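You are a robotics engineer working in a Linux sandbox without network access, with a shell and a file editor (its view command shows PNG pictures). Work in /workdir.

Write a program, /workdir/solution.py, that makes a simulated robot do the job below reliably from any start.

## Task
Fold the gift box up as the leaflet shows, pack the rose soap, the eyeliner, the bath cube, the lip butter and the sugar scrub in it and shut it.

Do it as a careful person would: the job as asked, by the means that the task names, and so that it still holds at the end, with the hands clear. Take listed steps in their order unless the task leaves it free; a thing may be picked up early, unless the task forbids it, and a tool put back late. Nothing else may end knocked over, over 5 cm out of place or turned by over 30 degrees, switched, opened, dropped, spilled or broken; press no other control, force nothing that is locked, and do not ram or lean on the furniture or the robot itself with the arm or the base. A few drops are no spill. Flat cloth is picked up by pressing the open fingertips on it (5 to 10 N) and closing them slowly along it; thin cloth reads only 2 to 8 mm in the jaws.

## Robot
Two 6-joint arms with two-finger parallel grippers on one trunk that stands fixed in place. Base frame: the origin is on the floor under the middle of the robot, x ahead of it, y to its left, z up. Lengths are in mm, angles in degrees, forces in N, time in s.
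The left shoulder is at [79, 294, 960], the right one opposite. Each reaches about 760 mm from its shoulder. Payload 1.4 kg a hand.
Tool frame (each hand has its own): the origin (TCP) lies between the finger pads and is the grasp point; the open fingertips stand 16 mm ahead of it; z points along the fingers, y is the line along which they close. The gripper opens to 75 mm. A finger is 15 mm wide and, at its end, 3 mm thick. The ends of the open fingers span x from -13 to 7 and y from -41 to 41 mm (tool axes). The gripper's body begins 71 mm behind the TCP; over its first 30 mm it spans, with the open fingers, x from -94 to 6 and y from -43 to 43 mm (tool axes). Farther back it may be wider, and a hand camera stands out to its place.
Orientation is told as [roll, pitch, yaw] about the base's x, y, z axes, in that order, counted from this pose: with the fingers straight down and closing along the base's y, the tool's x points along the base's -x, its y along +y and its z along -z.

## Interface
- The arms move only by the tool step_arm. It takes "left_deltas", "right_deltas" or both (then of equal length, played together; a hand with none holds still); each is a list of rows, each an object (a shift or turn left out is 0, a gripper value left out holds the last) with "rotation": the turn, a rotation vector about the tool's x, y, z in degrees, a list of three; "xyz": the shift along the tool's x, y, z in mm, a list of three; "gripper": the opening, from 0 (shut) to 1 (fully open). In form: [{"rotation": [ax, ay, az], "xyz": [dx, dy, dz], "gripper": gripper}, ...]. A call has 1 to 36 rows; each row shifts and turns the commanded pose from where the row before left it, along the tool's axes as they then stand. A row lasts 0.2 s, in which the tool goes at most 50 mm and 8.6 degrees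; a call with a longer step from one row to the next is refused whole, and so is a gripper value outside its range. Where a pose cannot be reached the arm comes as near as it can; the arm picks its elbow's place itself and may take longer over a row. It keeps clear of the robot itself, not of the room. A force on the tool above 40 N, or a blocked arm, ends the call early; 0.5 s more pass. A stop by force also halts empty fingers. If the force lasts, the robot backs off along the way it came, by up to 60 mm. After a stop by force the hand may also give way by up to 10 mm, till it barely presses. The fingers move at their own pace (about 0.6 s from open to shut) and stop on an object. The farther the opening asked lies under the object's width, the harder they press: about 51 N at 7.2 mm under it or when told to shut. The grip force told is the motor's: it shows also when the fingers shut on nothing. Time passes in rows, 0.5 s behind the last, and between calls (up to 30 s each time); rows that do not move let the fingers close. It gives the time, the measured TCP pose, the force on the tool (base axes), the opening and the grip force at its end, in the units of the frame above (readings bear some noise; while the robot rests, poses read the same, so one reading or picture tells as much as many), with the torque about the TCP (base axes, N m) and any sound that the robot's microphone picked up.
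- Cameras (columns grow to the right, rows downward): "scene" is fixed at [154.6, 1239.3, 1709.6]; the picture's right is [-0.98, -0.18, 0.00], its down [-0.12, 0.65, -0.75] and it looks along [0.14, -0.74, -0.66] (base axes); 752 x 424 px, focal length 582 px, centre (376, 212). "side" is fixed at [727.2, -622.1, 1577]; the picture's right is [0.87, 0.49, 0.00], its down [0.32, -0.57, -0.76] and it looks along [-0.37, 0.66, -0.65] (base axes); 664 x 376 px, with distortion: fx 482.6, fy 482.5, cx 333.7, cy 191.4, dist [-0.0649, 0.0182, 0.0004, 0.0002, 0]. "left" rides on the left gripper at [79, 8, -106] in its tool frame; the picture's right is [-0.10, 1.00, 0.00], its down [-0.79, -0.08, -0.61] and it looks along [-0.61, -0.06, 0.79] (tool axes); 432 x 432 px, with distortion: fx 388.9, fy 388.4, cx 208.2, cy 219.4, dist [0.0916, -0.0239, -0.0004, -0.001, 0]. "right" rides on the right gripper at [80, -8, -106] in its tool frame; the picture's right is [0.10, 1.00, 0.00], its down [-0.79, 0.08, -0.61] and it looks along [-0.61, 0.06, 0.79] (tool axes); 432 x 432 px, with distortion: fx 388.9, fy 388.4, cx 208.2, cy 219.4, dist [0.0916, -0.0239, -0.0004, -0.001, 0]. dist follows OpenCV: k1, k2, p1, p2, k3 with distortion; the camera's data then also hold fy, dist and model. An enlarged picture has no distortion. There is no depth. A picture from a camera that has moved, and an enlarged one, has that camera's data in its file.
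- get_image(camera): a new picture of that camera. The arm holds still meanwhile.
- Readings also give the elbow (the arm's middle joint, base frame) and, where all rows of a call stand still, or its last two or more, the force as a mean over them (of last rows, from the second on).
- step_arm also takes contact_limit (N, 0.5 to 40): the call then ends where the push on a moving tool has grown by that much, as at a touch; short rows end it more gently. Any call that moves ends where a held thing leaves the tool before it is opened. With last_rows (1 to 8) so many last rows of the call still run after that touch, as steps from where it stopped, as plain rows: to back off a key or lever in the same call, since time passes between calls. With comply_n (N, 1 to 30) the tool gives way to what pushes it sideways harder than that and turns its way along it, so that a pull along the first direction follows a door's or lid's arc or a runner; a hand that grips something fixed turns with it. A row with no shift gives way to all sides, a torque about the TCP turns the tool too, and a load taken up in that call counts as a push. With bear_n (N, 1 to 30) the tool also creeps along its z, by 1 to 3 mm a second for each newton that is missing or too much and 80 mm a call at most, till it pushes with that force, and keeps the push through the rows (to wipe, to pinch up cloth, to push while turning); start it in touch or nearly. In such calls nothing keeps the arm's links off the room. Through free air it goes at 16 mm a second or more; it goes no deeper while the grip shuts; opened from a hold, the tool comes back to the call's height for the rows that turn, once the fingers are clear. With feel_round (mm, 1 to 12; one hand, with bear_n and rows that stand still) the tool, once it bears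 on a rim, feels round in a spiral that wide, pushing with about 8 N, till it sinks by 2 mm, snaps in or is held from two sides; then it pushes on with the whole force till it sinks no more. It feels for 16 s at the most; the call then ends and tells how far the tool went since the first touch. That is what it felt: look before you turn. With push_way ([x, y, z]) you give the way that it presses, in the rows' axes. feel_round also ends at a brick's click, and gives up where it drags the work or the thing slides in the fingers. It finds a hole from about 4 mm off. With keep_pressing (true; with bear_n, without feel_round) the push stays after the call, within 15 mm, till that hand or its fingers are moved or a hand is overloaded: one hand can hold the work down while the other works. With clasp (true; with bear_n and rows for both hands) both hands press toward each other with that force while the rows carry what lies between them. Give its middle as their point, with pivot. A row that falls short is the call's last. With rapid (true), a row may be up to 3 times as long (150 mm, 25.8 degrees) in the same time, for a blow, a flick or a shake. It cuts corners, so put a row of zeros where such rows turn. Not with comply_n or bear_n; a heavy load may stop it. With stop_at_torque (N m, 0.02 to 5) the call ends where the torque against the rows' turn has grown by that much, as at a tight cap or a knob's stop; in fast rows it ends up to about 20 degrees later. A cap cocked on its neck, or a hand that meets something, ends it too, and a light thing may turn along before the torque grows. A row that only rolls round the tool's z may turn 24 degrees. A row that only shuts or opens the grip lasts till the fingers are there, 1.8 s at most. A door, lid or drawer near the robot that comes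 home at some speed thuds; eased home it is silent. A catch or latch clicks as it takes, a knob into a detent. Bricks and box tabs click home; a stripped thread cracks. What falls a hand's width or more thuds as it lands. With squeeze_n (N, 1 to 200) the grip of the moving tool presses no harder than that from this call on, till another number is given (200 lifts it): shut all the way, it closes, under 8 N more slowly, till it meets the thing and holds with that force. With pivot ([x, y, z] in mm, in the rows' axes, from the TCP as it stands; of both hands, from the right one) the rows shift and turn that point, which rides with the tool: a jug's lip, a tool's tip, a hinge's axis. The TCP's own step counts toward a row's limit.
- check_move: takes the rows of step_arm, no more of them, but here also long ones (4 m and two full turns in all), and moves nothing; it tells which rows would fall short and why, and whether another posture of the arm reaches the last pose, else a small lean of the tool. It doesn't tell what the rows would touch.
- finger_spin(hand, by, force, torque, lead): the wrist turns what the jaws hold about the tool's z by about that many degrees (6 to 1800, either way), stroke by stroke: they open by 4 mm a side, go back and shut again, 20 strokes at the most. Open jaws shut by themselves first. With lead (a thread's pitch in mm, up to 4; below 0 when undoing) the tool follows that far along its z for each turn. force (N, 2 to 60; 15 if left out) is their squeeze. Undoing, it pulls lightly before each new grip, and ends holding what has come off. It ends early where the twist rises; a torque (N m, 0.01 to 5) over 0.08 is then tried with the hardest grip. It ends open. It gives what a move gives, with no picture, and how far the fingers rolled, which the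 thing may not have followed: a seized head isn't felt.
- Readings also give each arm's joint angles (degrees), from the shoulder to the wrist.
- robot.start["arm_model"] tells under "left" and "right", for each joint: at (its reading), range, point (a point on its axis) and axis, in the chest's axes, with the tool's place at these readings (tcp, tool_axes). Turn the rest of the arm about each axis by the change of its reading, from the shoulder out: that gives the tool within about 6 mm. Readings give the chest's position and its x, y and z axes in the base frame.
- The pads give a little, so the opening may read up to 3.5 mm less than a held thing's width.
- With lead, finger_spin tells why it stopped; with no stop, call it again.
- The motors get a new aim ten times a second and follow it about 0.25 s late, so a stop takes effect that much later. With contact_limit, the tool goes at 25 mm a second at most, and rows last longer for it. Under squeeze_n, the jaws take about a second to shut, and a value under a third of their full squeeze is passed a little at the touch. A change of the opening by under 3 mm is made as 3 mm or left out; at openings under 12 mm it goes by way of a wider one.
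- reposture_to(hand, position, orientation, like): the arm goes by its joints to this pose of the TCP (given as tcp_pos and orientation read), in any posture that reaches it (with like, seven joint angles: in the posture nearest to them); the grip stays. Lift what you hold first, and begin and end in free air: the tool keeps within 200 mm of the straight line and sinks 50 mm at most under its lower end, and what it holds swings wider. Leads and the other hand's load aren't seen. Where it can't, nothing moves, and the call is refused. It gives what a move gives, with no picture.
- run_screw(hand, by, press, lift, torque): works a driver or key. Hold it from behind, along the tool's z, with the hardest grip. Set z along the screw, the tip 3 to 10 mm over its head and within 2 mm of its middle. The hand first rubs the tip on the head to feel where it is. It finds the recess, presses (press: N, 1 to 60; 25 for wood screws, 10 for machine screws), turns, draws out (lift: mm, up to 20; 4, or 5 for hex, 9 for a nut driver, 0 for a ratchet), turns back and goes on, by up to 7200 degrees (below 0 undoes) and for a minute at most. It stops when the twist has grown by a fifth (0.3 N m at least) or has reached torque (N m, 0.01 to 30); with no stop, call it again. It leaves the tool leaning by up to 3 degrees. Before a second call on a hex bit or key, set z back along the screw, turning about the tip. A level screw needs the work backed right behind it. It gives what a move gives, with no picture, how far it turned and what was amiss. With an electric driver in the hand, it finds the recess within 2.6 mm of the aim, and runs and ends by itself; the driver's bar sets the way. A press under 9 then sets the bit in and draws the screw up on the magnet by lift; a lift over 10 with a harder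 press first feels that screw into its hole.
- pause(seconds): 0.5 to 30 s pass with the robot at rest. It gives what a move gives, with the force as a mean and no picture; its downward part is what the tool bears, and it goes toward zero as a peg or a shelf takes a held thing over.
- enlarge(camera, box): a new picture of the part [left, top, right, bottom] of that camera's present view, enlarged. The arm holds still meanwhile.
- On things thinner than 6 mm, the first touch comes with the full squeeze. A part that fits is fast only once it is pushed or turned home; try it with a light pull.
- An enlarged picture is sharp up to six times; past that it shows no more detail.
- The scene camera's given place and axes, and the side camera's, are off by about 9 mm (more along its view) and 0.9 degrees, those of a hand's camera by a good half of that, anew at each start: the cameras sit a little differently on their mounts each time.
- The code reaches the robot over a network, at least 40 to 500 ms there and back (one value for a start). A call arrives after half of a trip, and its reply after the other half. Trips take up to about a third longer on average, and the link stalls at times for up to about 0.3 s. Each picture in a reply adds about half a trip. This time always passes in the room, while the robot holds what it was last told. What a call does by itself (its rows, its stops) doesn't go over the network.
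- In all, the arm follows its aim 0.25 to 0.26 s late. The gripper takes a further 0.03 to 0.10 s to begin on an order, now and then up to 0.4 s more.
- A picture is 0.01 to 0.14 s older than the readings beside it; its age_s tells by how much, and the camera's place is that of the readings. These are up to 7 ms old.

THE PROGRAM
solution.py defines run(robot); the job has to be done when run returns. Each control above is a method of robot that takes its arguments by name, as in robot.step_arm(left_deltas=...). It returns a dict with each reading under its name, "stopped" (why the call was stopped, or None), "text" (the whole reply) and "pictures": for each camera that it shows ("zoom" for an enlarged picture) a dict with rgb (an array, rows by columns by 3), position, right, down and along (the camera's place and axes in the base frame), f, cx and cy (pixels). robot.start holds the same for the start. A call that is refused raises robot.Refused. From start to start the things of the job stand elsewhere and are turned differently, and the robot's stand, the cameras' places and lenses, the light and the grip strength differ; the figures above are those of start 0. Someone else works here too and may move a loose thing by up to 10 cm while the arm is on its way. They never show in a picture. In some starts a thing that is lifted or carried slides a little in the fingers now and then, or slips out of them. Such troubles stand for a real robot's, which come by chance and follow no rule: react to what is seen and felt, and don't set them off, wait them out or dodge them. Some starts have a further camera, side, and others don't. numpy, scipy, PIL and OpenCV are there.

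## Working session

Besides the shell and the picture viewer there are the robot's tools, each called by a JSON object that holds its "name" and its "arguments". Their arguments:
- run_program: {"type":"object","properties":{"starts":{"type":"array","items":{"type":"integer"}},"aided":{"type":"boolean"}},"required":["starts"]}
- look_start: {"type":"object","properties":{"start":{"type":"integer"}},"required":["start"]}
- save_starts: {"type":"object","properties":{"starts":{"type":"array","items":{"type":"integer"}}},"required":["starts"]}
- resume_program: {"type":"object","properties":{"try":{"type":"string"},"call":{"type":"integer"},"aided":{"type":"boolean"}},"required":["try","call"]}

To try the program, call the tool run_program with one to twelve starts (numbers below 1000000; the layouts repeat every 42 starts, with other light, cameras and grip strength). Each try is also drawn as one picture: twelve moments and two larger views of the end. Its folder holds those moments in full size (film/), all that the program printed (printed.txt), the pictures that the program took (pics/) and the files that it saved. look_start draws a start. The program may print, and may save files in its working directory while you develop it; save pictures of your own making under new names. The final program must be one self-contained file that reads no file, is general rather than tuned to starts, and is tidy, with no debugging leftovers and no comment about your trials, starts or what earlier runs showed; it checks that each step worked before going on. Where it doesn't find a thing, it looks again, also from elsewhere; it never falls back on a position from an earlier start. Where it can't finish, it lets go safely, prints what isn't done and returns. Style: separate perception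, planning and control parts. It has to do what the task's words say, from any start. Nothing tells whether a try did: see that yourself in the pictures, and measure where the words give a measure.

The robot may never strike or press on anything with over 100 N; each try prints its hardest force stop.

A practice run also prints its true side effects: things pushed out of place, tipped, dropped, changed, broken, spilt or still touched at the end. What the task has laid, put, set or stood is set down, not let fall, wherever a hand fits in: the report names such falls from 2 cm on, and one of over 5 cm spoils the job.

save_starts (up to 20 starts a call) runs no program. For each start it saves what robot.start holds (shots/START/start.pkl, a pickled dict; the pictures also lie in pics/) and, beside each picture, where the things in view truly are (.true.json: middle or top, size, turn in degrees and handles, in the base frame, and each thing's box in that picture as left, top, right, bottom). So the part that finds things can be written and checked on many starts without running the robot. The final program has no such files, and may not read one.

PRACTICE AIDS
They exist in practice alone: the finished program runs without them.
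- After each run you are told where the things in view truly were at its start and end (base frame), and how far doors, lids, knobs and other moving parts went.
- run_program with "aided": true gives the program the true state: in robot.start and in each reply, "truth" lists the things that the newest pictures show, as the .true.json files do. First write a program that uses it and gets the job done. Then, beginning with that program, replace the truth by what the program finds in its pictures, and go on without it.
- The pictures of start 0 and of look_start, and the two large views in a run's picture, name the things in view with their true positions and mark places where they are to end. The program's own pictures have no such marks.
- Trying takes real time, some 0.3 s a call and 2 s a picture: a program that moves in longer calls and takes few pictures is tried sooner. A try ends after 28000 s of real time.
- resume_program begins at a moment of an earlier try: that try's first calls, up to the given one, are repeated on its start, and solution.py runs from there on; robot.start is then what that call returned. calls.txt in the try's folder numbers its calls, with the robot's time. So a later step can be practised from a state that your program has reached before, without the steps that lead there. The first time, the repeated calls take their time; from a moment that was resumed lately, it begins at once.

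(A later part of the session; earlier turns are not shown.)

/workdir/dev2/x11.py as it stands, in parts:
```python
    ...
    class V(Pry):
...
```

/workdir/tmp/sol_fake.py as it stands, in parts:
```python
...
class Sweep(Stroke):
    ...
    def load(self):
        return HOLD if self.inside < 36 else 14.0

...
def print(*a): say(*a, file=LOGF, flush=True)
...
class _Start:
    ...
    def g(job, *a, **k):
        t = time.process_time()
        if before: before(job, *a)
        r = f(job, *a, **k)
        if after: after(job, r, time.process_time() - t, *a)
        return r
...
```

{"name": "run_program", "arguments": {"starts": [65,54,42,43,44], "aided": true}}

```text
start 65: the program ran to its end; ended at 1109 s after 556 calls; force stops 0; side effects: none; picture: runs/052_start65/film.png
truly, at the start (base frame, mm): gift box middle [553.0, 228.0, 741.0], turned 22.0 degrees; rose soap middle [414.0, 0.0, 750.0], turned -4.0 degrees; gift box inside top [553.0, 230.0, 743.0], turned 22.0 degrees; eyeliner middle [463.0, -77.0, 749.0], turned -150.0 degrees; bath cube middle [523.0, -189.0, 750.0], turned 49.0 degrees; lip butter middle [606.0, -168.0, 749.0], turned 148.0 degrees; sugar scrub middle [656.0, -241.0, 750.0], turned -57.0 degrees; gift box left side middle [453.0, 187.0, 741.0], turned to -0.0 degrees (shut 90.0, open 0.0); gift box left front ear middle [496.0, 83.0, 741.0], turned to -0.0 degrees (shut 90.0, open 0.0); gift box left back ear middle [411.0, 291.0, 741.0], turned to 0.0 degrees (shut 90.0, open 0.0); gift box left lid wing middle [378.0, 399.0, 741.0], turned to 0.0 degrees (shut 90.0, open 0.0); gift box front wall middle [596.0, 123.0, 741.0], turned to -0.0 degrees (shut 90.0, open 0.0); gift box back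 wall middle [510.0, 333.0, 741.0], turned to -0.0 degrees (shut 90.0, open 0.0); gift box wall top middle [607.0, 96.0, 741.0], turned to -0.0 degrees (shut 90.0, open 0.0); gift box inner wall middle [619.0, 68.0, 741.0], turned to -0.0 degrees (shut 90.0, open 0.0); gift box lid middle [469.0, 433.0, 741.0], turned to 0.0 degrees (shut 90.0, open 0.0)
truly, at the end (base frame, mm): gift box middle [523.0, 230.0, 742.0], turned 30.0 degrees; rose soap middle [414.0, 0.0, 750.0], turned -4.0 degrees; gift box inside top [523.0, 231.0, 743.0], turned 30.0 degrees; eyeliner middle [463.0, -77.0, 749.0], turned -150.0 degrees; bath cube middle [523.0, -189.0, 750.0], turned 49.0 degrees; lip butter middle [606.0, -168.0, 749.0], turned 148.0 degrees; sugar scrub middle [656.0, -241.0, 750.0], turned -57.0 degrees; gift box right side middle [617.0, 284.0, 742.0], turned to 0.0 degrees (shut 90.0, open 0.0); gift box right back ear middle [560.0, 381.0, 742.0], turned to 0.1 degrees (shut 90.0, open 0.0); gift box back wall middle [466.0, 328.0, 742.0], turned to -0.0 degrees (shut 90.0, open 0.0); gift box right front ear middle [673.0, 187.0, 742.0], turned to 0.0 degrees (shut 90.0, open 0.0); gift box front wall middle [580.0, 132.0, 742.0], turned to 0.1 degrees (shut 90.0, open 0.0); gift box right lid wing middle [494.0, 473.0, 742.0], turned to 0.0 degrees (shut 90.0, open 0.0); gift box wall top middle [596.0, 106.0, 742.0], turned to -0.0 degrees (shut 90.0, open 0.0); gift box lid middle [412.0, 421.0, 741.0], turned to 0.0 degrees (shut 90.0, open 0.0); gift box left side middle [430.0, 175.0, 742.0], turned to 0.0 degrees (shut 90.0, open 0.0)
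truly, parts that move: gift box left side turns from 90 (shut) to 0 (open) degrees: -0 at the start, -0 to 13.8 on the way, 0 at the end; gift box left front ear turns from 90 (shut) to 0 (open) degrees: -0 at the start, -0 to 0.1 on the way, 0.1 at the end; gift box left back ear turns from 90 (shut) to 0 (open) degrees: 0 at the start, 0 to 0.1 on the way, 0 at the end; gift box left lid wing turns from 90 (shut) to 0 (open) degrees: 0 at the start, 0 to 13.5 on the way, 0.1 at the end; gift box front wall turns from 90 (shut) to 0 (open) degrees: -0 at the start, -0 to 0.1 on the way, 0.1 at the end; gift box back wall turns from 90 (shut) to 0 (open) degrees: -0 at the start, -0.1 to -0 on the way, -0 at the end; gift box wall top turns from 90 (shut) to 0 (open) degrees: -0 at the start, -0 to -0 on the way, -0 at the end; gift box inner wall turns from 90 (shut) to 0 (open) degrees: -0 at the start, -0 to -0 on the way, -0 at the end

start 54: the program ran to its end; ended at 1041 s after 528 calls; force stops 0; side effects: none; picture: runs/052_start54/film.png
truly, at the start (base frame, mm): gift box middle [389.0, 325.0, 741.0], turned -13.0 degrees; rose soap middle [325.0, 76.0, 750.0], turned -16.0 degrees; gift box inside top [389.0, 326.0, 743.0], turned -13.0 degrees; eyeliner middle [418.0, -15.0, 749.0], turned -83.0 degrees; bath cube middle [526.0, -25.0, 750.0], turned 76.0 degrees; lip butter middle [332.0, -76.0, 749.0], turned 85.0 degrees; sugar scrub middle [520.0, -106.0, 750.0], turned 136.0 degrees; gift box front wall middle [364.0, 214.0, 741.0], turned to -0.0 degrees (shut 90.0, open 0.0); gift box wall top middle [357.0, 185.0, 741.0], turned to -0.0 degrees (shut 90.0, open 0.0); gift box left front ear middle [259.0, 239.0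, 741.0], turned to -0.0 degrees (shut 90.0, open 0.0); gift box inner wall middle [350.0, 156.0, 741.0], turned to -0.0 degrees (shut 90.0, open 0.0); gift box left side middle [283.0, 349.0, 741.0], turned to -0.0 degrees (shut 90.0, open 0.0); gift box right front ear middle [469.0, 191.0, 741.0], turned to -0.0 degrees (shut 90.0, open 0.0); gift box right side middle [494.0, 300.0, 741.0], turned to -0.0 degrees (shut 90.0, open 0.0); gift box back wall middle [414.0, 435.0, 741.0], turned to -0.0 degrees (shut 90.0, open 0.0); gift box left back ear middle [309.0, 458.0, 741.0], turned to 0.0 degrees (shut 90.0, open 0.0)
truly, at the end (base frame, mm): gift box middle [380.0, 346.0, 742.0], turned -3.0 degrees; rose soap middle [325.0, 76.0, 750.0], turned -16.0 degrees; gift box inside top [381.0, 347.0, 743.0], turned -3.0 degrees; eyeliner middle [418.0, -15.0, 749.0], turned -83.0 degrees; bath cube middle [526.0, -25.0, 750.0], turned 76.0 degrees; lip butter middle [332.0, -76.0, 749.0], turned 85.0 degrees; sugar scrub middle [520.0, -106.0, 750.0], turned 136.0 degrees; gift box right side middle [488.0, 341.0, 742.0], turned to 0.1 degrees (shut 90.0, open 0.0); gift box right back ear middle [494.0, 453.0, 742.0], turned to 0.0 degrees (shut 90.0, open 0.0); gift box right front ear middle [483.0, 228.0, 742.0], turned to 0.0 degrees (shut 90.0, open 0.0); gift box back wall middle [386.0, 459.0, 742.0], turned to 0.0 degrees (shut 90.0, open 0.0); gift box front wall middle [375.0, 233.0, 742.0], turned to 0.0 degrees (shut 90.0, open 0.0); gift box wall top middle [374.0, 203.0, 742.0], turned to -0.0 degrees (shut 90.0, open 0.0); gift box inner wall middle [372.0, 173.0, 742.0], turned to -0.0 degrees (shut 90.0, open 0.0); gift box left side middle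 [272.0, 351.0, 742.0], turned to 0.0 degrees (shut 90.0, open 0.0); gift box right lid wing middle [488.0, 566.0, 742.0], turned to 0.0 degrees (shut 90.0, open 0.0)
truly, parts that move: gift box front wall turns from 90 (shut) to 0 (open) degrees: -0 at the start, -0 to 0.2 on the way, 0 at the end; gift box wall top turns from 90 (shut) to 0 (open) degrees: -0 at the start, -0 to -0 on the way, -0 at the end; gift box left front ear turns from 90 (shut) to 0 (open) degrees: -0 at the start, -0 to 0.1 on the way, 0 at the end; gift box inner wall turns from 90 (shut) to 0 (open) degrees: -0 at the start, -0 to -0 on the way, -0 at the end; gift box left side turns from 90 (shut) to 0 (open) degrees: -0 at the start, -0 to 13.5 on the way, 0 at the end; gift box right front ear turns from 90 (shut) to 0 (open) degrees: -0 at the start, -0 to -0 on the way, 0 at the end; gift box right side turns from 90 (shut) to 0 (open) degrees: -0 at the start, -0 to 14.6 on the way, 0.1 at the end; gift box back wall turns from 90 (shut) to 0 (open) degrees: -0 at the start, -0.1 to -0 on the way, 0 at the end

start 42: the program ran to its end; ended at 1187 s after 545 calls; force stops 0; side effects: none; picture: runs/052_start42/film.png
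truly, at the start (base frame, mm): gift box middle [437.0, 259.0, 741.0], turned -14.0 degrees; rose soap middle [262.0, -38.0, 750.0], turned 44.0 degrees; gift box inside top [438.0, 261.0, 743.0], turned -14.0 degrees; eyeliner middle [421.0, -31.0, 749.0], turned -74.0 degrees; bath cube middle [500.0, 22.0, 750.0], turned 36.0 degrees; lip butter middle [373.0, -143.0, 749.0], turned -49.0 degrees; sugar scrub middle [253.0, -123.0, 750.0], turned 161.0 degrees; gift box left front ear middle [305.0, 176.0, 741.0], turned to -0.0 degrees (shut 90.0, open 0.0); gift box left side middle [332.0, 285.0, 741.0], turned to -0.0 degrees (shut 90.0, open 0.0); gift box front wall middle [410.0, 149.0, 741.0], turned to -0.0 degrees (shut 90.0, open 0.0); gift box wall top middle [402.0, 120.0, 741.0], turned to -0.0 degrees (shut 90.0, open 0.0); gift box inner wall middle [395.0, 92.0, 741.0], turned to -0.0 degrees (shut 90.0, open 0.0); gift box right front ear middle [515.0, 124.0, 741.0], turned to -0.0 degrees (shut 90.0, open 0.0); gift box left back ear middle [360.0, 395.0, 741.0], turned to 0.0 degrees (shut 90.0, open 0.0); gift box right side middle [542.0, 233.0, 741.0], turned to -0.0 degrees (shut 90.0, open 0.0); gift box back wall middle [465.0, 369.0, 741.0], turned to -0.0 degrees (shut 90.0, open 0.0)
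truly, at the end (base frame, mm): gift box middle [433.0, 277.0, 742.0], turned -7.0 degrees; rose soap middle [262.0, -38.0, 750.0], turned 44.0 degrees; gift box inside top [433.0, 279.0, 743.0], turned -7.0 degrees; eyeliner middle [421.0, -31.0, 749.0], turned -74.0 degrees; bath cube middle [500.0, 22.0, 750.0], turned 36.0 degrees; lip butter middle [373.0, -143.0, 749.0], turned -49.0 degrees; sugar scrub middle [253.0, -123.0, 750.0], turned 161.0 degrees; gift box right side middle [540.0, 264.0, 742.0], turned to 0.0 degrees (shut 90.0, open 0.0); gift box right back ear middle [554.0, 375.0, 742.0], turned to 0.0 degrees (shut 90.0, open 0.0); gift box right front ear middle [526.0, 152.0, 742.0], turned to 0.1 degrees (shut 90.0, open 0.0); box leaflet middle [705.0, 257.0, 873.0], turned -96.0 degrees; gift box back wall middle [447.0, 390.0, 742.0], turned to 0.0 degrees (shut 90.0, open 0.0); gift box front wall middle [419.0, 165.0, 742.0], turned to 0.0 degrees (shut 90.0, open 0.0); gift box wall top middle [415.0, 135.0, 742.0], turned to -0.0 degrees (shut 90.0, open 0.0); gift box inner wall middle [411.0, 106.0, 742.0], turned to -0.0 degrees (shut 90.0, open 0.0); gift box left side middle [326.0, 291.0, 742.0], turned to 0.1 degrees (shut 90.0, open 0.0)
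truly, parts that move: gift box left front ear turns from 90 (shut) to 0 (open) degrees: -0 at the start, -0 to 0.1 on the way, 0.1 at the end; gift box left side turns from 90 (shut) to 0 (open) degrees: -0 at the start, -0 to 13.4 on the way, 0.1 at the end; gift box front wall turns from 90 (shut) to 0 (open) degrees: -0 at the start, -0 to 0.2 on the way, 0 at the end; gift box wall top turns from 90 (shut) to 0 (open) degrees: -0 at the start, -0 to -0 on the way, -0 at the end; gift box inner wall turns from 90 (shut) to 0 (open) degrees: -0 at the start, -0 to -0 on the way, -0 at the end; gift box right front ear turns from 90 (shut) to 0 (open) degrees: -0 at the start, -0 to 0.1 on the way, 0.1 at the end; gift box left back ear turns from 90 (shut) to 0 (open) degrees: 0 at the start, 0 to 0.1 on the way, 0.1 at the end; gift box right side turns from 90 (shut) to 0 (open) degrees: -0 at the start, -0 to 14 on the way, 0 at the end

start 43: the program ran to its end; ended at 785 s after 415 calls; force stops 0; side effects: none; picture: runs/052_start43/film.png
truly, at the start (base frame, mm): gift box middle [514.0, 307.0, 741.0], turned -5.0 degrees; rose soap middle [423.0, 58.0, 750.0], turned 80.0 degrees; gift box inside top [514.0, 308.0, 743.0], turned -5.0 degrees; eyeliner middle [664.0, -37.0, 749.0], turned -127.0 degrees; bath cube middle [524.0, 3.0, 750.0], turned 167.0 degrees; lip butter middle [441.0, -175.0, 749.0], turned -13.0 degrees; sugar scrub middle [460.0, -98.0, 750.0], turned 48.0 degrees; gift box left front ear middle [396.0, 204.0, 741.0], turned to -0.0 degrees (shut 90.0, open 0.0); gift box left side middle [406.0, 316.0, 741.0], turned to -0.0 degrees (shut 90.0, open 0.0); gift box front wall middle [504.0, 194.0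, 741.0], turned to -0.0 degrees (shut 90.0, open 0.0); gift box wall top middle [501.0, 164.0, 741.0], turned to -0.0 degrees (shut 90.0, open 0.0); gift box inner wall middle [499.0, 135.0, 741.0], turned to -0.0 degrees (shut 90.0, open 0.0); gift box left back ear middle [416.0, 428.0, 741.0], turned to 0.0 degrees (shut 90.0, open 0.0); gift box right front ear middle [612.0, 185.0, 741.0], turned to -0.0 degrees (shut 90.0, open 0.0); gift box back wall middle [523.0, 420.0, 741.0], turned to -0.0 degrees (shut 90.0, open 0.0); gift box right side middle [621.0, 297.0, 741.0], turned to -0.0 degrees (shut 90.0, open 0.0)
truly, at the end (base frame, mm): gift box middle [466.0, 321.0, 742.0], turned -2.0 degrees; rose soap middle [423.0, 58.0, 750.0], turned 80.0 degrees; gift box inside top [466.0, 323.0, 743.0], turned -2.0 degrees; eyeliner middle [664.0, -37.0, 749.0], turned -127.0 degrees; bath cube middle [524.0, 3.0, 750.0], turned 167.0 degrees; lip butter middle [441.0, -175.0, 749.0], turned -13.0 degrees; sugar scrub middle [460.0, -98.0, 750.0], turned 48.0 degrees; gift box right side middle [574.0, 318.0, 742.0], turned to 0.1 degrees (shut 90.0, open 0.0); gift box right back ear middle [577.0, 431.0, 742.0], turned to 0.0 degrees (shut 90.0, open 0.0); gift box back wall middle [469.0, 435.0, 741.0], turned to -0.0 degrees (shut 90.0, open 0.0); gift box right front ear middle [571.0, 206.0, 742.0], turned to 0.0 degrees (shut 90.0, open 0.0); gift box right lid wing middle [570.0, 543.0, 742.0], turned to 0.0 degrees (shut 90.0, open 0.0); gift box front wall middle [463.0, 208.0, 742.0], turned to 0.1 degrees (shut 90.0, open 0.0); gift box lid middle [472.0, 543.0, 741.0], turned to -0.0 degrees (shut 90.0, open 0.0); gift box wall top middle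 [462.0, 178.0, 742.0], turned to -0.0 degrees (shut 90.0, open 0.0); gift box left side middle [358.0, 325.0, 742.0], turned to 0.0 degrees (shut 90.0, open 0.0)
truly, parts that move: gift box left front ear turns from 90 (shut) to 0 (open) degrees: -0 at the start, -0 to 0.1 on the way, 0.1 at the end; gift box left side turns from 90 (shut) to 0 (open) degrees: -0 at the start, -0 to 14.7 on the way, 0 at the end; gift box front wall turns from 90 (shut) to 0 (open) degrees: -0 at the start, -0 to 0.1 on the way, 0.1 at the end; gift box wall top turns from 90 (shut) to 0 (open) degrees: -0 at the start, -0 to -0 on the way, -0 at the end; gift box inner wall turns from 90 (shut) to 0 (open) degrees: -0 at the start, -0 to -0 on the way, -0 at the end; gift box left back ear turns from 90 (shut) to 0 (open) degrees: 0 at the start, 0 to 0.1 on the way, 0 at the end; gift box right front ear turns from 90 (shut) to 0 (open) degrees: -0 at the start, -0 to -0 on the way, 0 at the end; gift box back wall turns from 90 (shut) to 0 (open) degrees: -0 at the start, -0.1 to -0 on the way, -0 at the end

start 44: the program ran to its end; ended at 1085 s after 574 calls; force stops 0; side effects: none; picture: runs/052_start44/film.png
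truly, at the start (base frame, mm): gift box middle [458.0, 144.0, 741.0], turned -8.0 degrees; rose soap middle [572.0, -213.0, 750.0], turned -23.0 degrees; gift box inside top [458.0, 146.0, 743.0], turned -8.0 degrees; eyeliner middle [699.0, -93.0, 749.0], turned 166.0 degrees; bath cube middle [420.0, -161.0, 750.0], turned 0.0 degrees; lip butter middle [419.0, -230.0, 749.0], turned 19.0 degrees; sugar scrub middle [600.0, -114.0, 750.0], turned -34.0 degrees; gift box left front ear middle [334.0, 48.0, 741.0], turned to -0.0 degrees (shut 90.0, open 0.0); gift box left side middle [351.0, 160.0, 741.0], turned to -0.0 degrees (shut 90.0, open 0.0); gift box inner wall middle [432.0, -27.0, 741.0], turned to -0.0 degrees (shut 90.0, open 0.0); gift box wall top middle [437.0, 2.0, 741.0], turned to -0.0 degrees (shut 90.0, open 0.0); gift box front wall middle [441.0, 32.0, 741.0], turned to -0.0 degrees (shut 90.0, open 0.0); gift box left back ear middle [367.0, 271.0, 741.0], turned to 0.0 degrees (shut 90.0, open 0.0); gift box right front ear middle [548.0, 17.0, 741.0], turned to -0.0 degrees (shut 90.0, open 0.0); gift box back wall middle [474.0, 256.0, 741.0], turned to -0.0 degrees (shut 90.0, open 0.0); gift box right side middle [565.0, 128.0, 741.0], turned to -0.0 degrees (shut 90.0, open 0.0)
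truly, at the end (base frame, mm): gift box middle [452.0, 148.0, 742.0], turned -4.0 degrees; rose soap middle [572.0, -213.0, 750.0], turned -23.0 degrees; gift box inside top [453.0, 150.0, 743.0], turned -4.0 degrees; eyeliner middle [699.0, -93.0, 749.0], turned 166.0 degrees; bath cube middle [420.0, -161.0, 750.0], turned 0.0 degrees; lip butter middle [419.0, -230.0, 749.0], turned 19.0 degrees; sugar scrub middle [600.0, -114.0, 750.0], turned -34.0 degrees; gift box right side middle [560.0, 140.0, 742.0], turned to 0.1 degrees (shut 90.0, open 0.0); gift box right back ear middle [569.0, 252.0, 742.0], turned to 0.0 degrees (shut 90.0, open 0.0); gift box back wall middle [461.0, 261.0, 742.0], turned to 0.0 degrees (shut 90.0, open 0.0); gift box right front ear middle [552.0, 28.0, 742.0], turned to 0.0 degrees (shut 90.0, open 0.0); gift box front wall middle [444.0, 35.0, 742.0], turned to 0.0 degrees (shut 90.0, open 0.0); gift box right lid wing middle [567.0, 365.0, 742.0], turned to 0.0 degrees (shut 90.0, open 0.0); gift box wall top middle [442.0, 5.0, 742.0], turned to -0.0 degrees (shut 90.0, open 0.0); gift box lid middle [469.0, 369.0, 742.0], turned to -0.0 degrees (shut 90.0, open 0.0); gift box left side middle [345.0, 156.0, 742.0], turned to 0.0 degrees (shut 90.0, open 0.0)
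truly, parts that move: gift box left front ear turns from 90 (shut) to 0 (open) degrees: -0 at the start, -0 to -0 on the way, 0 at the end; gift box left side turns from 90 (shut) to 0 (open) degrees: -0 at the start, -0 to 14.2 on the way, 0 at the end; gift box inner wall turns from 90 (shut) to 0 (open) degrees: -0 at the start, -0 to -0 on the way, -0 at the end; gift box wall top turns from 90 (shut) to 0 (open) degrees: -0 at the start, -0 to -0 on the way, -0 at the end; gift box front wall turns from 90 (shut) to 0 (open) degrees: -0 at the start, -0 to 0.1 on the way, 0 at the end; gift box left back ear turns from 90 (shut) to 0 (open) degrees: 0 at the start, 0 to 0.1 on the way, 0.1 at the end; gift box right front ear turns from 90 (shut) to 0 (open) degrees: -0 at the start, -0 to -0 on the way, 0 at the end; gift box back wall turns from 90 (shut) to 0 (open) degrees: -0 at the start, -0.1 to -0 on the way, 0 at the end
```

```bash
cd /workdir && cat > tmp/t74.py <<'E'
import re,glob,sys,collections,numpy as np
T=collections.defaultdict(lambda: collections.defaultdict(list)); V=[]
for f in sorted(glob.glob(f'runs/{sys.argv[1]}_start*/log.txt')):
    for l in open(f):
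        m=re.match(r'(\w+) K(\S+) l(\S+) rise(\S+) a\S+ (\{.*\})(.*)',l)
        if not m: continue
        p=re.findall(r'\| a(\S+) w(\S+) g(\S+) Fz(\S+) Au(\S+)',m[6])
        if m[5] not in V: V.append(m[5])
        T[f.split('/')[1][-2:]+' '+m[1]][m[5]].append([float(x) for x in p[-1]]+[float(p[0][1]),int(m[3]),float(m[2])])
print(V)
for k,d in T.items():
    print(k,'l%3d K%.1f'%tuple(d[V[0]][0][-2:]),' | '.join(' '.join(('%+4.1f'%r[1] if r[0]>8 else '  X ') for r in d[v]) for v in V))
for v in V:
    R=np.array([r for d in T.values() for r in d[v]]);ok=R[:,0]>8
    print(v,ok.sum(),len(R),'w %.1f sd %.1f g %.1f first w %.1f sd %.1f'%(R[ok,1].mean(),R[ok,1].std(),R[ok,2].mean(),R[ok,5].mean(),R[ok,5].std()))
E
python3 tmp/t74.py 052
```

```text
['{}', "{'inside': 5}", "{'inside': 8}", "{'inside': 5, 'squeeze': 11}", "{'inside': 5, 'load': 27}", "{'inside': 5, 'mode': 'noseat'}", "{'inside': 3, 'soft': 1}"]
42 ls l-15 K2.2 -0.7 -2.0 -2.0 | -1.0 -0.1 +0.2 | +2.1 +3.0 -2.6 | +0.2 -0.1 +1.5 | +2.4 +0.5 +2.4 | +0.5 +1.1 +0.5 | -2.3 -1.6 -1.0
42 lw l 15 K1.9 -2.9 -2.6 -0.4 | +0.8 +3.0 +2.6 | +2.6 +4.5 +4.2 | +1.1 +1.1 +2.0 | -0.8 +1.4 +3.0 | +0.8 +2.6 +1.7 | -1.4 +0.2 -0.4
42 rs l  0 K1.2 -2.9 -1.6 -1.3 | +0.8 +1.8 +0.5 | +1.1 +4.3 +4.9 | +0.8 -0.4 +1.5 | +2.4 +1.1 +1.5 | +1.1 +1.8 -0.4 | -0.4 -2.9 -2.6
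43 ls l  0 K2.1 +0.2 -1.6 +0.2 | +3.4 +3.4 +3.1 |   X  +7.4 +5.9 | +1.6 +2.0 -0.5 | +2.0 +1.6 +0.2 | +1.6 +3.4 +2.0 | +1.6 -0.9 +1.3
43 lw l 30 K2.0 -1.8 -1.8 -2.6 | +0.3 +0.7 -0.4 | +2.8 +1.8 +2.5 | -1.1 +0.3 +1.8 | +1.0 +2.8 +2.1 | +0.7 +2.5 +2.8 | -2.6 -1.1 -0.8
43 rs l-15 K0.8 -2.3 | +0.9 | +2.7 | +2.0 |  |  | 
44 ls l  0 K2.1 +0.3 +0.3 -0.5 | +3.5 +2.7 +2.3 | +6.2 +6.2   X  | +1.5 +3.8 +3.8 | +3.5 +2.7 +2.3 | +3.1 +0.7 +3.5 | +0.3 +0.7 +0.3
44 lw l  0 K2.2 +1.0 -0.5 +0.6 | +1.8 +2.6 +2.6 | +6.1 +6.5 +6.5 | +2.6 +2.2 +3.4 | +4.1 +2.2 +2.2 | +3.7 +3.0 +3.4 | -0.5 +1.0 +1.8
44 rs l  0 K1.0 +0.3 -0.8 -0.1 | +1.9 +2.3 +3.8 | +4.2 +6.2 +6.6 | +3.8 +2.3 +3.1 | +3.8 +3.5 +1.5 | +2.7 +3.8 +1.9 | +0.7 -0.1 +0.3
54 ls l-15 K2.3 -2.8 -2.4 -1.6 | -2.0 +0.7 -2.8 | +1.5 -3.2 -2.4 | -0.1 -2.0 -0.5 | +2.3 +0.7 +1.5 | +2.3 -2.0 +2.3 | -2.8 -2.0 -2.0
54 lw l 15 K2.1 -0.5 -2.1 -2.5 | -0.2 +0.2 +2.6 | +4.9 +4.5 +7.2 | +1.8 +0.2 +2.6 | +2.2 +2.2 +4.1 | +2.2 +1.8 +1.8 | -2.5 -2.1 +1.0
54 rs l  0 K1.4 -0.8 +0.3 -2.4 | +1.5 +0.3 +3.5 | +5.4 +6.2 +7.0 | +2.3 +3.1 +0.3 | +1.9 +3.8 +2.3 | +0.7 +1.9 +3.1 | -0.8 +1.5 +0.7
65 ls l  0 K1.8 +0.7 -0.5 +0.9 | +3.7 +3.3 +1.6 | +5.6   X  +6.3 | +1.1 +0.0 -0.6 | +1.6 +2.8 +4.3 | +2.8 +3.9 +5.0 | -1.2 +0.2 -0.2
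65 lw l-15 K2.6 -2.8 -2.4   X  |   X    X    X  |   X    X    X  | +2.3   X    X  |   X  +1.6 +1.8 |   X    X    X  | -1.9 -3.0 -2.6
65 rs l  0 K0.9 +5.3 -0.7 -1.3 | +0.9 +1.6 +3.2 | +4.2 +5.4 +4.4 | +2.6 +2.6 +1.2 | +1.6 +2.8 +2.3 | +1.4 +1.4 +0.2 | +0.7 -0.7 +0.9
{} 42 43 w -1.0 sd 1.5 g 11.7 first w -1.0 sd 1.5
{'inside': 5} 40 43 w 1.5 sd 1.6 g 11.0 first w 1.5 sd 1.6
{'inside': 8} 37 43 w 4.1 sd 2.6 g 11.3 first w 4.1 sd 2.6
{'inside': 5, 'squeeze': 11} 41 43 w 1.4 sd 1.4 g 9.8 first w 1.4 sd 1.4
{'inside': 5, 'load': 27} 41 42 w 2.2 sd 1.1 g 11.1 first w 2.2 sd 1.1
{'inside': 5, 'mode': 'noseat'} 39 42 w 2.0 sd 1.3 g 11.0 first w 2.0 sd 1.3
{'inside': 3, 'soft': 1} 42 42 w -0.6 sd 1.4 g 12.0 first w 0.6 sd 1.3
```

```bash
cd /workdir && awk '/MARK raise_back/{f=1} f{print} /TROUBLE 960/{exit}' runs/050_start53/log.txt | grep -E "CARRY|sight|TROUBLE|touch|SOUND" | sed -E 's/\| .*//' | cut -c1-120 | awk '!/sight/ || /eye/' | head -70; echo; grep -E "sight.* ss " runs/050_start65/log.txt | head -12 | cut -c1-100
```

```text
CARRY 802 bath cube right 180 30 [ 331 -269  -36] [401 133 -80]
  touch #811 t1640 r [36.6 36.2 10.9] tilt-0.2 F [-1 -1  9] w39.6/0 g12 
CARRY 816 rose soap right 90 0 [ 533 -303  -65] [ 440 -270  -65]
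  touch #825 t1664 r [   7.9 -367.9    3.5] tilt-0.3 F [2 0 5] w39.6/0 g13 
CARRY 830 rose soap right 270 15 [ 440 -269  -65] [ 340  123 -140]
  touch #837 t1688 r [-25.8  36.3   8.2] tilt0.3 F [-1 -2  5] w39.6/0 g15 
  sight #842 right eye 1.12 [ 296 -168   62] err [1 0 0] tilt 0 z740
CARRY 842 eyeliner right 90 0 [ 296 -168   62] [ 380 -150  122]
  touch #849 t1707 r [ -33.3 -241.6    3.4] tilt0.1 F [-1  0  3] w19.6/0 g14 
  sight #853 right eye 1.16 [ 380 -150  -56] err [2 0 0] tilt 0 z740
CARRY 855 lip butter right 150 -30 [ 208 -142    0] [ 320 -230    0]
  touch #864 t1738 r [-105.4 -310.7    8.1] tilt0.4 F [0 0 7] w37.2/0 g10 
CARRY 869 lip butter right 180 0 [ 321 -228    0] [345  77   9]
  touch #879 t1759 r [-28.5 -12.6   8.1] tilt0.2 F [3 4 8] w37.2/0 g12 
CARRY 884 sugar scrub right 150 -30 [ 211 -226    0] [ 280 -250    0]
  touch #893 t1787 r [-151.6 -327.     6.8] tilt-0.3 F [1 1 1] w41.2/0 g16 
CARRY 900 sugar scrub right 180 15 [ 278 -252    0] [403  87   9]
  touch #911 t1812 r [28.9 -7.9  9.6] tilt0.2 F [-2 -3  4] w41.2/0 g10 
  sight #916 right eye 1.13 [ 378 -152  -59] err [ 1 -1 -1] tilt 0 z740
CARRY 916 eyeliner right 270 27 [ 378 -152  120] [381  45 189]
  touch #925 t1837 r [  3.2 -49.9  15.6] tilt13.7 F [-2  0  8] w19.6/0 g16 
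  sight #928 right eye 1.13 [383  41   9] err [4 0 0] tilt 0 z743
TROUBLE 928 the eyeliner can't be laid in the box
  sight #934 scene eye 1.02 [379  41  11] err [-1 -1  2] tilt 0 z743
  sight #936 left eye 1.00 [381  42  10] err [1 0 1] tilt 0 z743
  sight #938 left eye 0.51 [333  22  33] err [-47 -21  24] tilt 0 z743
  sight #940 left eye 0.36 [398 -14  47] err [ 17 -57  38] tilt 0 z743
  sight #942 left eye 0.37 [304 -24   9] err [-76 -67   0] tilt 0 z743
  sight #944 left eye 0.40 [472  64 -79] err [ 92  21 -88] tilt 0 z743
  sight #946 left eye 0.34 [459 -17  71] err [ 79 -60  62] tilt 0 z743
  sight #948 right eye 0.35 [ 354 -235   10] err [ -25 -278    1] tilt 0 z743
  sight #950 right eye 0.38 [ 158 -109   80] err [-221 -152   71] tilt 0 z743
  sight #952 left eye 0.38 [709 267 -46] err [329 224 -55] tilt 0 z743
  sight #954 right eye 0.30 [ 478 -310   -1] err [  98 -353  -10] tilt 0 z743
  sight #956 right eye 0.33 [ 457 -359   20] err [  77 -403   11] tilt 0 z743
  sight #958 right eye 0.38 [ 341 -339   83] err [ -38 -382   74] tilt 0 z743
  sight #960 right eye 0.28 [ 527 -343  -91] err [ 147 -386   79] tilt 0 z743
TROUBLE 960 the eyeliner can't be found

  sight #69 scene ss 0.32 [156 344   0] err [-499  585    0] tilt 0 z740
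  sight #71 left ss 0.34 [469 -69   0] err [-186  171    0] tilt 0 z740
  sight #73 left ss 0.00 None 
  sight #75 right ss 0.39 [ 648 -234    0] err [-7  6  0] tilt 0 z740
  sight #77 right ss 0.28 [475 -64   0] err [-180  176    0] tilt 0 z740
  sight #79 left ss 0.40 [248  33   0] err [-407  274    0] tilt 0 z740
  sight #81 right ss 0.00 None 
  sight #83 left ss 0.00 None 
  sight #85 right ss 0.38 [ 649 -240    0] err [-6  0  0] tilt 0 z740
  sight #87 left ss 0.00 None 
  sight #89 right ss 0.38 [156  -6   0] err [-499  234    0] tilt 0 z740
  sight #91 right ss 0.00 None 
```

```bash
cd /workdir && sed -n 50,93p src/f_things.py; grep -n "class Gift" -A62 src/c_box.py; grep -E "sight.* ss " runs/050_start65/log.txt | awk '$5>0.37' | tail -8| cut -c1-100; python3 - <<'E'
import pickle,cv2,numpy as np
D=pickle.load(open('runs/050_start65/dev.pkl','rb'))
V=[v for v in D['views'] if v.get('gift')=='sugar scrub']
S=[v for v in V if v['call'] in (75,85)]+[v for v in V if v['found'][0]>0.5][:2]
ims=[cv2.resize(cv2.imdecode(v['png'],1)[...,::-1],(432,432)) for v in S]
print([(v['call'],v['name'],round(v['found'][0],2)) for v in S])
cv2.imwrite('tmp/a.png',np.hstack(ims))
E
```

```text
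    steps = np.average(steps, 0, (0.85, 0.15) if level > TABLE_Z or gift.hues is None else (0.6, 0.4))
    steps = np.where(camera.shows(outside) & (sample_image(free, outside) > 0.99), steps, 0.3)
    return 0.7 * np.minimum(steps, np.roll(steps, steps.shape[1] // 2, 1)).mean(1) + 0.3 * steps.mean(1)


def lettering(view, camera, gift, place, level):
    """How plainly light letters show on a black gift's top, which tells it from a shadow or a gap: 0 to 1."""
    middle = put(grid((0, 0, level + gift.size[2]), (22, 3, 0), (1, 1, 1)), place)
    tones = np.log(sample_image(view.tone, camera.project(middle)) + 10)
    return np.interp(np.ptp(np.percentile(tones, (30, 95))), (0.1, 0.3), (0, 1))


def find_gift(view, camera, gift, world):
    """Where a gift most likely lies in a picture: how well it shows there, its place and its level.

    It counts in a place's favour if the gift last lay there.
    """
    image = np.dstack([likeness(view, gift), np.log(view.rgb + 10)]).astype(np.float32)
    free, others = open_to_view(view, camera, world.box, world.leaflet), world.without(gift)
    cells = np.stack(np.meshgrid(np.arange(130, 860, 5.0), np.arange(-520, 520, 5.0), [TABLE_Z + 12]), -1)[:, :, 0]
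    pixels = camera.project(cells)
    seen = camera.shows(pixels) * (camera.depth(cells) > 40) * sample_image(free, pixels)
    values = sample_image(cv2.blur(image[..., 0], (5, 5)), pixels)
    near, around = (ndimage.gaussian_filter(values * seen, size) / (ndimage.gaussian_filter(seen, size) + 1e-6)
                    for size in (gift.size[1] / 15, gift.size[1] / 5 + 2))
    blobs = (near - around) * seen
    peaks = (blobs == ndimage.maximum_filter(blobs, 9)) & (blobs > 0.15)
    best = 0.0, None, TABLE_Z
    for cell in cells[peaks][np.argsort(-blobs[peaks])[:4 if gift.hues else 12]]:
        place, level = flat(cell), FLOOR_Z if world.box.holds(cell) else TABLE_Z
        pixel = camera.depth(cell) / camera.focal[0]
        for inset, reach, step, sweep, turning in ((4, 0.45 * gift.size[0], 4, 90, 10), (2.5, 6, 2, 12, 4), (1.8, 2.1, 0.7, 4, 1)):
            places = grid(place, (reach, reach, 0 if gift.round else sweep), (step, step, turning))
            scores = gift_scores(gift, level, camera, image, free, places, max(inset, 1.6 * pixel))
            weights = np.exp(100 * (scores - scores.max())) * (np.abs(places[:, 2] - places[scores.argmax(), 2]) < 25)
            place = weights @ places / weights.sum()
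            if scores.max() < 0.4:
                break
        score = scores.max() * (1 if gift.hues else 0.65 + 0.35 * lettering(view, camera, gift, place, level))
        if gift.place is not None and np.linalg.norm((place - gift.place)[:2]) < 15:
            score += 0.2
        if score > best[0] and others.beyond_things(flat(place, level + 18)) > 6:
            best = score, place, level
    return best
174:class Gift:
175-    """A gift: its size and range of hues (none for black), and once it is found its place (x, y, yaw) and level."""
176-    name: str
177-    size: tuple
178-    round: bool
179-    hues: tuple
180-    place: np.ndarray = None
181-    level: float = TABLE_Z
182-    set_down: bool = False
183-
184-    @property
185-    def radius(self):
186-        return self.size[0] / 2 if self.round else np.hypot(*self.size[:2]) / 2
187-
188-    @property
189-    def period(self):
190-        return 90 if self.size[0] == self.size[1] else 180
191-
192-    @property
193-    def middle(self):
194-        return flat(self.place, self.level + self.size[2] / 2)
195-
196-    def found(self, place, level):
197-        """Take a new place; of the turns that look alike, the one nearest to the last is kept."""
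198-        if self.place is not None:
199-            place = flat(place, self.place[2] + (0 if self.round else wrap(place[2] - self.place[2], self.period)))
200-        self.place, self.level = place, level
201-
202-    def rim(self):
203-        """Points around its foot and the outward directions there, in its own axes."""
204-        if self.round:
205-            outward = np.array([heading(angle) for angle in range(0, 360, 15)])
206-            return outward * self.radius, outward
207-        outward = np.repeat([X, Y, -X, -Y], 6, 0)
208-        along = np.cross(UP, outward) * np.tile(np.linspace(-0.8, 0.8, 6), 4)[:, None]
209-        return (outward + along) * self.size / 2, outward
210-
211-    def top(self, places):
212-        """Points around its top and in the middle, when it lies on the table at each of some places."""
213-        return put(np.r_[self.rim()[0], [[0, 0, 0]]] + UP * (TABLE_Z + self.size[2]), places)
214-
215-    def distance(self, points):
216-        local = (points - flat(self.place, self.level)) @ turn(UP * self.place[2])
217-        if self.round:
218-            local = np.stack([np.hypot(local[..., 0], local[..., 1]), 0 * local[..., 0], local[..., 2]], -1)
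219-        high = np.multiply(self.size, [0.5, 0.5, 1])
220-        return beyond_box(local, high * [-1, -1, 0], high)
221-
222-
223-def all_gifts():
224-    return [Gift("rose soap", (60, 40, 20), False, (305, 361)), Gift("eyeliner", (75, 20, 18), False, None),
225-            Gift("bath cube", (38, 38, 20), False, (85, 200)), Gift("lip butter", (38, 38, 19), True, (33, 70)),
226-            Gift("sugar scrub", (42, 42, 20), True, (200, 232))]
  sight #137 left ss 0.46 [202  31   0] err [-453  272    0] tilt 0 z740
  sight #139 left ss 0.38 [161  25   0] err [-494  266    0] tilt 0 z740
  sight #163 right ss 1.00 [ 651 -239    0] err [-4  1  0] tilt 0 z740
  sight #165 right ss 0.98 [ 651 -241    0] err [-4  0  0] tilt 0 z740
  sight #344 right ss 1.20 [ 652 -238    0] err [2 0 0] tilt 0 z740
  sight #534 right ss 1.20 [ 652 -236    0] err [2 0 0] tilt 0 z740
  sight #761 scene ss 1.00 [ 656 -242    0] err [ 5 -4  0] tilt 0 z740
  sight #763 right ss 1.20 [ 652 -238    0] err [1 0 0] tilt 0 z740
[(75, 'right', np.float64(0.39)), (85, 'right', np.float64(0.38)), (163, 'right', np.float64(1.0)), (165, 'right', np.float64(0.98))]
```

View /workdir/tmp/a.png

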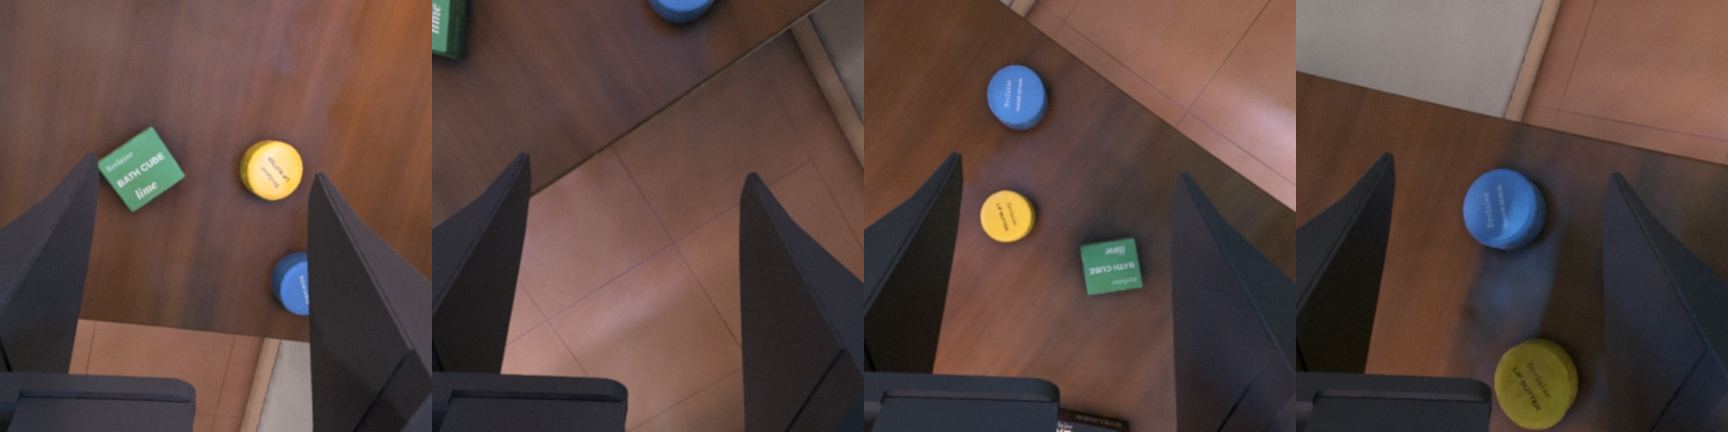

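```bash
cd /workdir && cat tmp/mkds.py tmp/t54.py tmp/dv.py tmp/ed.py| cut -c1-260; ls tmp/ds* | head -20; grep -n "class Edges" -A62 src/d_views.py
```

```text
# dataset: views with full true state
exec(open('/workdir/tmp/lib.py').read())
def tname(n): return n.replace('gift box ','').replace(' wall','').replace('wall ','').replace('lid wing','wing').replace('lid flap','tuck')
def load(run):
    D=pickle.load(open(f'/workdir/runs/{run}/dev.pkl','rb'));H={n:[] for n in NAMES[1:]};P=[]
    for e in D['log']:
        for t in e['r'].get('truth') or []:
            n=tname(t['name'])
            if n in H and 'now' in t: H[n].append((e['call'],t['now']))
            if t['name']=='gift box': P.append((e['call'],[*t['centre'][:2],t['yaw']]))
    for r in D['views']:
        c=r['call'];near=lambda L:min(L,key=lambda x:abs(x[0]-c+.1)) if L else (c,0)
        r['true']=np.array(near(P)[1]+[near(H[n])[1] for n in NAMES[1:]],float);r['age']=np.array([near(H[n])[0]-c for n in NAMES[1:]]);r['run']=run
    return D['views']
if __name__=='__main__':
    for run in sys.argv[1:]:
        V=load(run);pickle.dump(V,open(f'/workdir/tmp/ds_{run}.pkl','wb'));print(run,len(V),sum('gift' in v for v in V),[int((np.abs(np.array([v['age'] for v in V]))[:,i]>8).mean()*100) for i in range(13)])
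    print(NAMES[1:])
# replay inspections with the recorded views: prior = true state before + what expect() gave
exec(open('/workdir/tmp/dv.py').read())
from multiprocessing import Pool
def groups(s):
    V=DS(s);off=offset(V);G={}
    for r in V:
        if 'gift' not in r and r['group']: G.setdefault(r['group'],[]).append(r)
    return G,off
def truth_of(g):
    age=np.abs([r['age'] for r in g]);i=age.argmin(0);return np.r_[g[0]['true'][:3],[g[k]['true'][3+j] for j,k in enumerate(i)]],age.min(0)
def prior(g,prev):
    _,B,_=mk(g[0]);T,age=truth_of(g)
    for n in NAMES[1:]:
        j=Box.slot(n)
        if B.spread(n)<2 and prev is not None and abs(B.mean[j]-prev[j])>3: B.mean[j]=prev[j]
    return B,T,age
def one(a):
    s,key,g,prev,off=a;B,T,age=prior(g,prev);doubt=[n for n in NAMES[1:] if B.spread(n)>DOUBT];sh=[];t=time.time()
    for k,r in enumerate(g):
        v,_,_=mk(r);reach=r['args'][0][0] if r['args'][0] else 0
        if v.name=='scene' and k: B.expect_place(B.box.place,30,10)
        sh.append(B.update(v,reach))
        if k and sh[-1]>GOOD_FIT and B.doubts()[:3].max()<2 and B.doubts().max()<3+k-1: done=True;break
    else: done=False
    e=B.mean[:BOX_VALUES]-T;e[:3]-=off
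    bad={short(n)+'*'*(n in doubt):'%d%+d/%d'%(T[Box.slot(n)],e[Box.slot(n)],B.spread(n)) for n in NAMES[1:] if (abs(e[Box.slot(n)])>5 and age[INDEX[n]-1]<4 and n not in('top','inner')) or B.spread(n)>DOUBT}
    return s,key,len(sh),len(g),done,np.round(sh,2),e[:3],bad,time.time()-t,[e[Box.slot(n)] for n in doubt if B.spread(n)<DOUBT]
if __name__=='__main__':
    A=[]
    for s in [int(x) if x.isdigit() else x for x in sys.argv[1:]] or (41,1,18,21,12):
        G,off=groups(s);prev=None
        for key,g in G.items(): A.append((s,key,g,prev,off));prev=truth_of(g)[0]
    R=Pool(2).map(one,A,4)
    for r in R:
        if r[7] or not r[4] or np.abs(r[6]).max()>4: print(r[0],r[1],'%d/%d'%r[2:4],'ok' if r[4] else 'OPEN',' '.join('%d'%(100*x) for x in r[5][:7]),r[6].astype(int),str(r[7]).replace("'",''))
    print(len(R),'open',sum(not r[4] for r in R),'wrong',sum(r[4] and bool(r[7]) for r in R),'time',np.percentile([r[8] for r in R],(50,90)),'err',np.percentile(np.abs(sum((r[9] for r in R),[])),(50,90)),'share',np.percentile(np.concatenate([r[5] for r in R if
exec(open('/workdir/tmp/lib.py').read())
import time
def short(n): return ''.join(w[0] for w in n.split()) if ' ' in n else n[:3]
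def DS(s): return pickle.load(open(f'/workdir/tmp/ds_{s if "_" in str(s) else "048_start%d"%s}.pkl','rb'))
def mk(r):
    rgb=cv2.imdecode(r['png'],1);v=View(r['name'],dict(r['meta'],rgb=rgb),r['postures'],r['openings']);B=Belief();B.mean,B.covariance=r['mean'].copy(),r['cov'].copy();return v,B,rgb
def offset(V):
    d=[r['after'][:3]-r['true'][:3] for r in V if r.get('share',0)>.65 and r['call']>60];return np.median(d,0)
def trueB(r,off,sp=1.):
    v,B,rgb=mk(r);B.expect_place(r['true'][:3]+off,3,1)
    for n,a,age in zip(NAMES[1:],r['true'][3:],r['age']): B.expect_angle(n,a,sp if abs(age)<6 else 3)
    return v,B,rgb
def draw(B,v,rgb,text='',k=1):
    im=cv2.resize(rgb,None,fx=k,fy=k,interpolation=cv2.INTER_CUBIC);cam=B.camera(v);B.mask(v)
    e,px,nr,g=Edges.of(B.box,cam.position).seen(v,cam);c=v.contrast(e,px,nr,np.linspace(-2,2,9)[None]).max(1)
    for p,ci in zip(px,c): cv2.circle(im,np.round((p+.5)*k-.5).astype(int),1,(0,255,0) if ci>EDGE_STEP else (0,0,255),-1)
    cv2.putText(im,text,(3,14),0,.5,(255,255,0));return im
def ed(f,*pairs):
    p='/workdir/src/%s.py'%f if '/' not in f else '/workdir/'+f;s=open(p).read()
    for a,b in zip(pairs[::2],pairs[1::2]):
        assert a in s,(f,a); s=s.replace(a,b)
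    open(p,'w').write(s)
def between(f,a,b,new):
    p='/workdir/src/%s.py'%f if '/' not in f else '/workdir/'+f;s=open(p).read();i=s.index(a);j=s.index(b,i) if b else len(s)
    open(p,'w').write(s[:i]+new+s[j:])
tmp/ds.py
tmp/ds_048_start1.pkl
tmp/ds_048_start12.pkl
tmp/ds_048_start18.pkl
tmp/ds_048_start21.pkl
tmp/ds_048_start37.pkl
tmp/ds_048_start41.pkl
tmp/ds_049_start21.pkl
151:class Edges:
152-    """Places where a camera should see a face of the card end: against the room, at a cut face, or against a darker face.
153-
154-    The less a face looks upward, the darker it is; `shade` tells by how much the far side of an edge is darker.
155-    """
156-    panel: np.ndarray
157-    points: np.ndarray
158-    away: np.ndarray
159-    kind: np.ndarray
160-    shade: np.ndarray
161-    cut: np.ndarray
162-
163-    @classmethod
164-    def of(cls, box, eye, panels=None):
165-        chosen = slice(None) if panels is None else panels[EDGE_PANEL]
166-        panel, cut = EDGE_PANEL[chosen], EDGE_CREASE[chosen] == 0
167-        inner = np.sign(box.in_panels(eye[None])[:, :, 2])
168-        faces = box.rotations[:, :, 2] * inner
169-        outward, face = np.einsum("nij,nj->ni", box.rotations[panel], EDGE_OUTWARD[chosen]), faces[panel]
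170-        mitre = np.tan(np.radians(np.r_[0, np.clip(box.values[3:], 0, 110)] / 2))[EDGE_CREASE[chosen], None] * CARD / 2
171-        middle = box.carry(panel, EDGE_POINT[chosen]) - outward * mitre * np.where(inner[panel] > 0, 1, -0.4)
172-        sight = unit(eye - middle)
173-        facing, cut_seen = (face * sight).sum(1), (outward * sight).sum(1) * cut
174-        away = unit(outward * facing[:, None] - face * (outward * sight).sum(1, keepdims=True) + 1e-9)
175-        near, far = middle + face * CARD / 2, middle - face * CARD / 2
176-        within = box.crossings(eye, near - 1.2 * away)
177-        beyond = box.crossings(eye, np.where(cut_seen[:, None] > 0, far, near) + away * (2.5 - cut[:, None]))
178-        open_air, gap = np.isinf(beyond.min(0)), beyond.min(0)
179-        shown = (within.argmin(0) == panel) & np.isfinite(within.min(0)) & ((gap > 0) | ~cut & (gap > -12))
180-        behind = np.where(open_air, 0, faces[beyond.argmin(0), 2].clip(0))
181-        shade, slot, strip = face[:, 2].clip(0) - behind, cut & (panel == 0), cut_seen > 0.35
182-        kind = np.select([slot, open_air, strip], [SHADE, OUTLINE, CUT_FACE], SHADE)
183-        shade = np.select([slot, strip], [1, face[:, 2].clip(0)], shade)
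184-        first = shown & ((kind != SHADE) | (np.where(cut, np.abs(shade), shade) > 0.3))
185-        second = strip & ~slot & ~open_air & (gap > 1) & (box.crossings(eye, middle + outward).min(0) > -2)
186-        parts = ((panel, panel), (near, far), (away, -away), (kind, 0 * kind + CUT_FACE), (shade, behind), (cut, cut))
187-        return cls(*[np.concatenate([a[first], b[second]]) for a, b in parts])
188-
189-    def only(self, keep):
190-        return Edges(*[values[keep] for values in vars(self).values()])
191-
192-    def seen(self, view, camera):
193-        """The edges that lie in the picture, their pixels and normals there, and how far they move there for each mm."""
194-        pixels = camera.project(self.points)
195-        keep = view.usable(camera, pixels) & (camera.depth(self.points) > 40)
196-        edges = self.only(keep)
197-        slopes = (camera.project(edges.points[:, None] + np.eye(3)) - pixels[keep, None]).transpose(0, 2, 1)
198-        normals = unit(np.einsum("nij,nj->ni", slopes, edges.away) + 1e-9)
199-        return edges, pixels[keep], normals, np.einsum("ni,nij->nj", normals, slopes)
200-
201-
202-def box_twists(box):
203-    """The twist by which each of the box's values moves the panels below it."""
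204-    twists = [[0, 0, 0, *X], [0, 0, 0, *Y], np.radians([*UP, *cross(box.centre, UP)])]
205-    for name in NAMES[1:]:
206-        panel = PANELS[name]
207-        axis = box.rotations[INDEX[name]] @ cross(flat(panel.outward), UP)
208-        twists.append(np.radians([*axis, *cross(box.on(name, *panel.hinge), axis)]))
209-    return np.array(twists)
210-
211-
212-def twist_slopes(points, gradients, twists):
213-    """Change of measurements with given gradients when their points are moved by each twist."""
```

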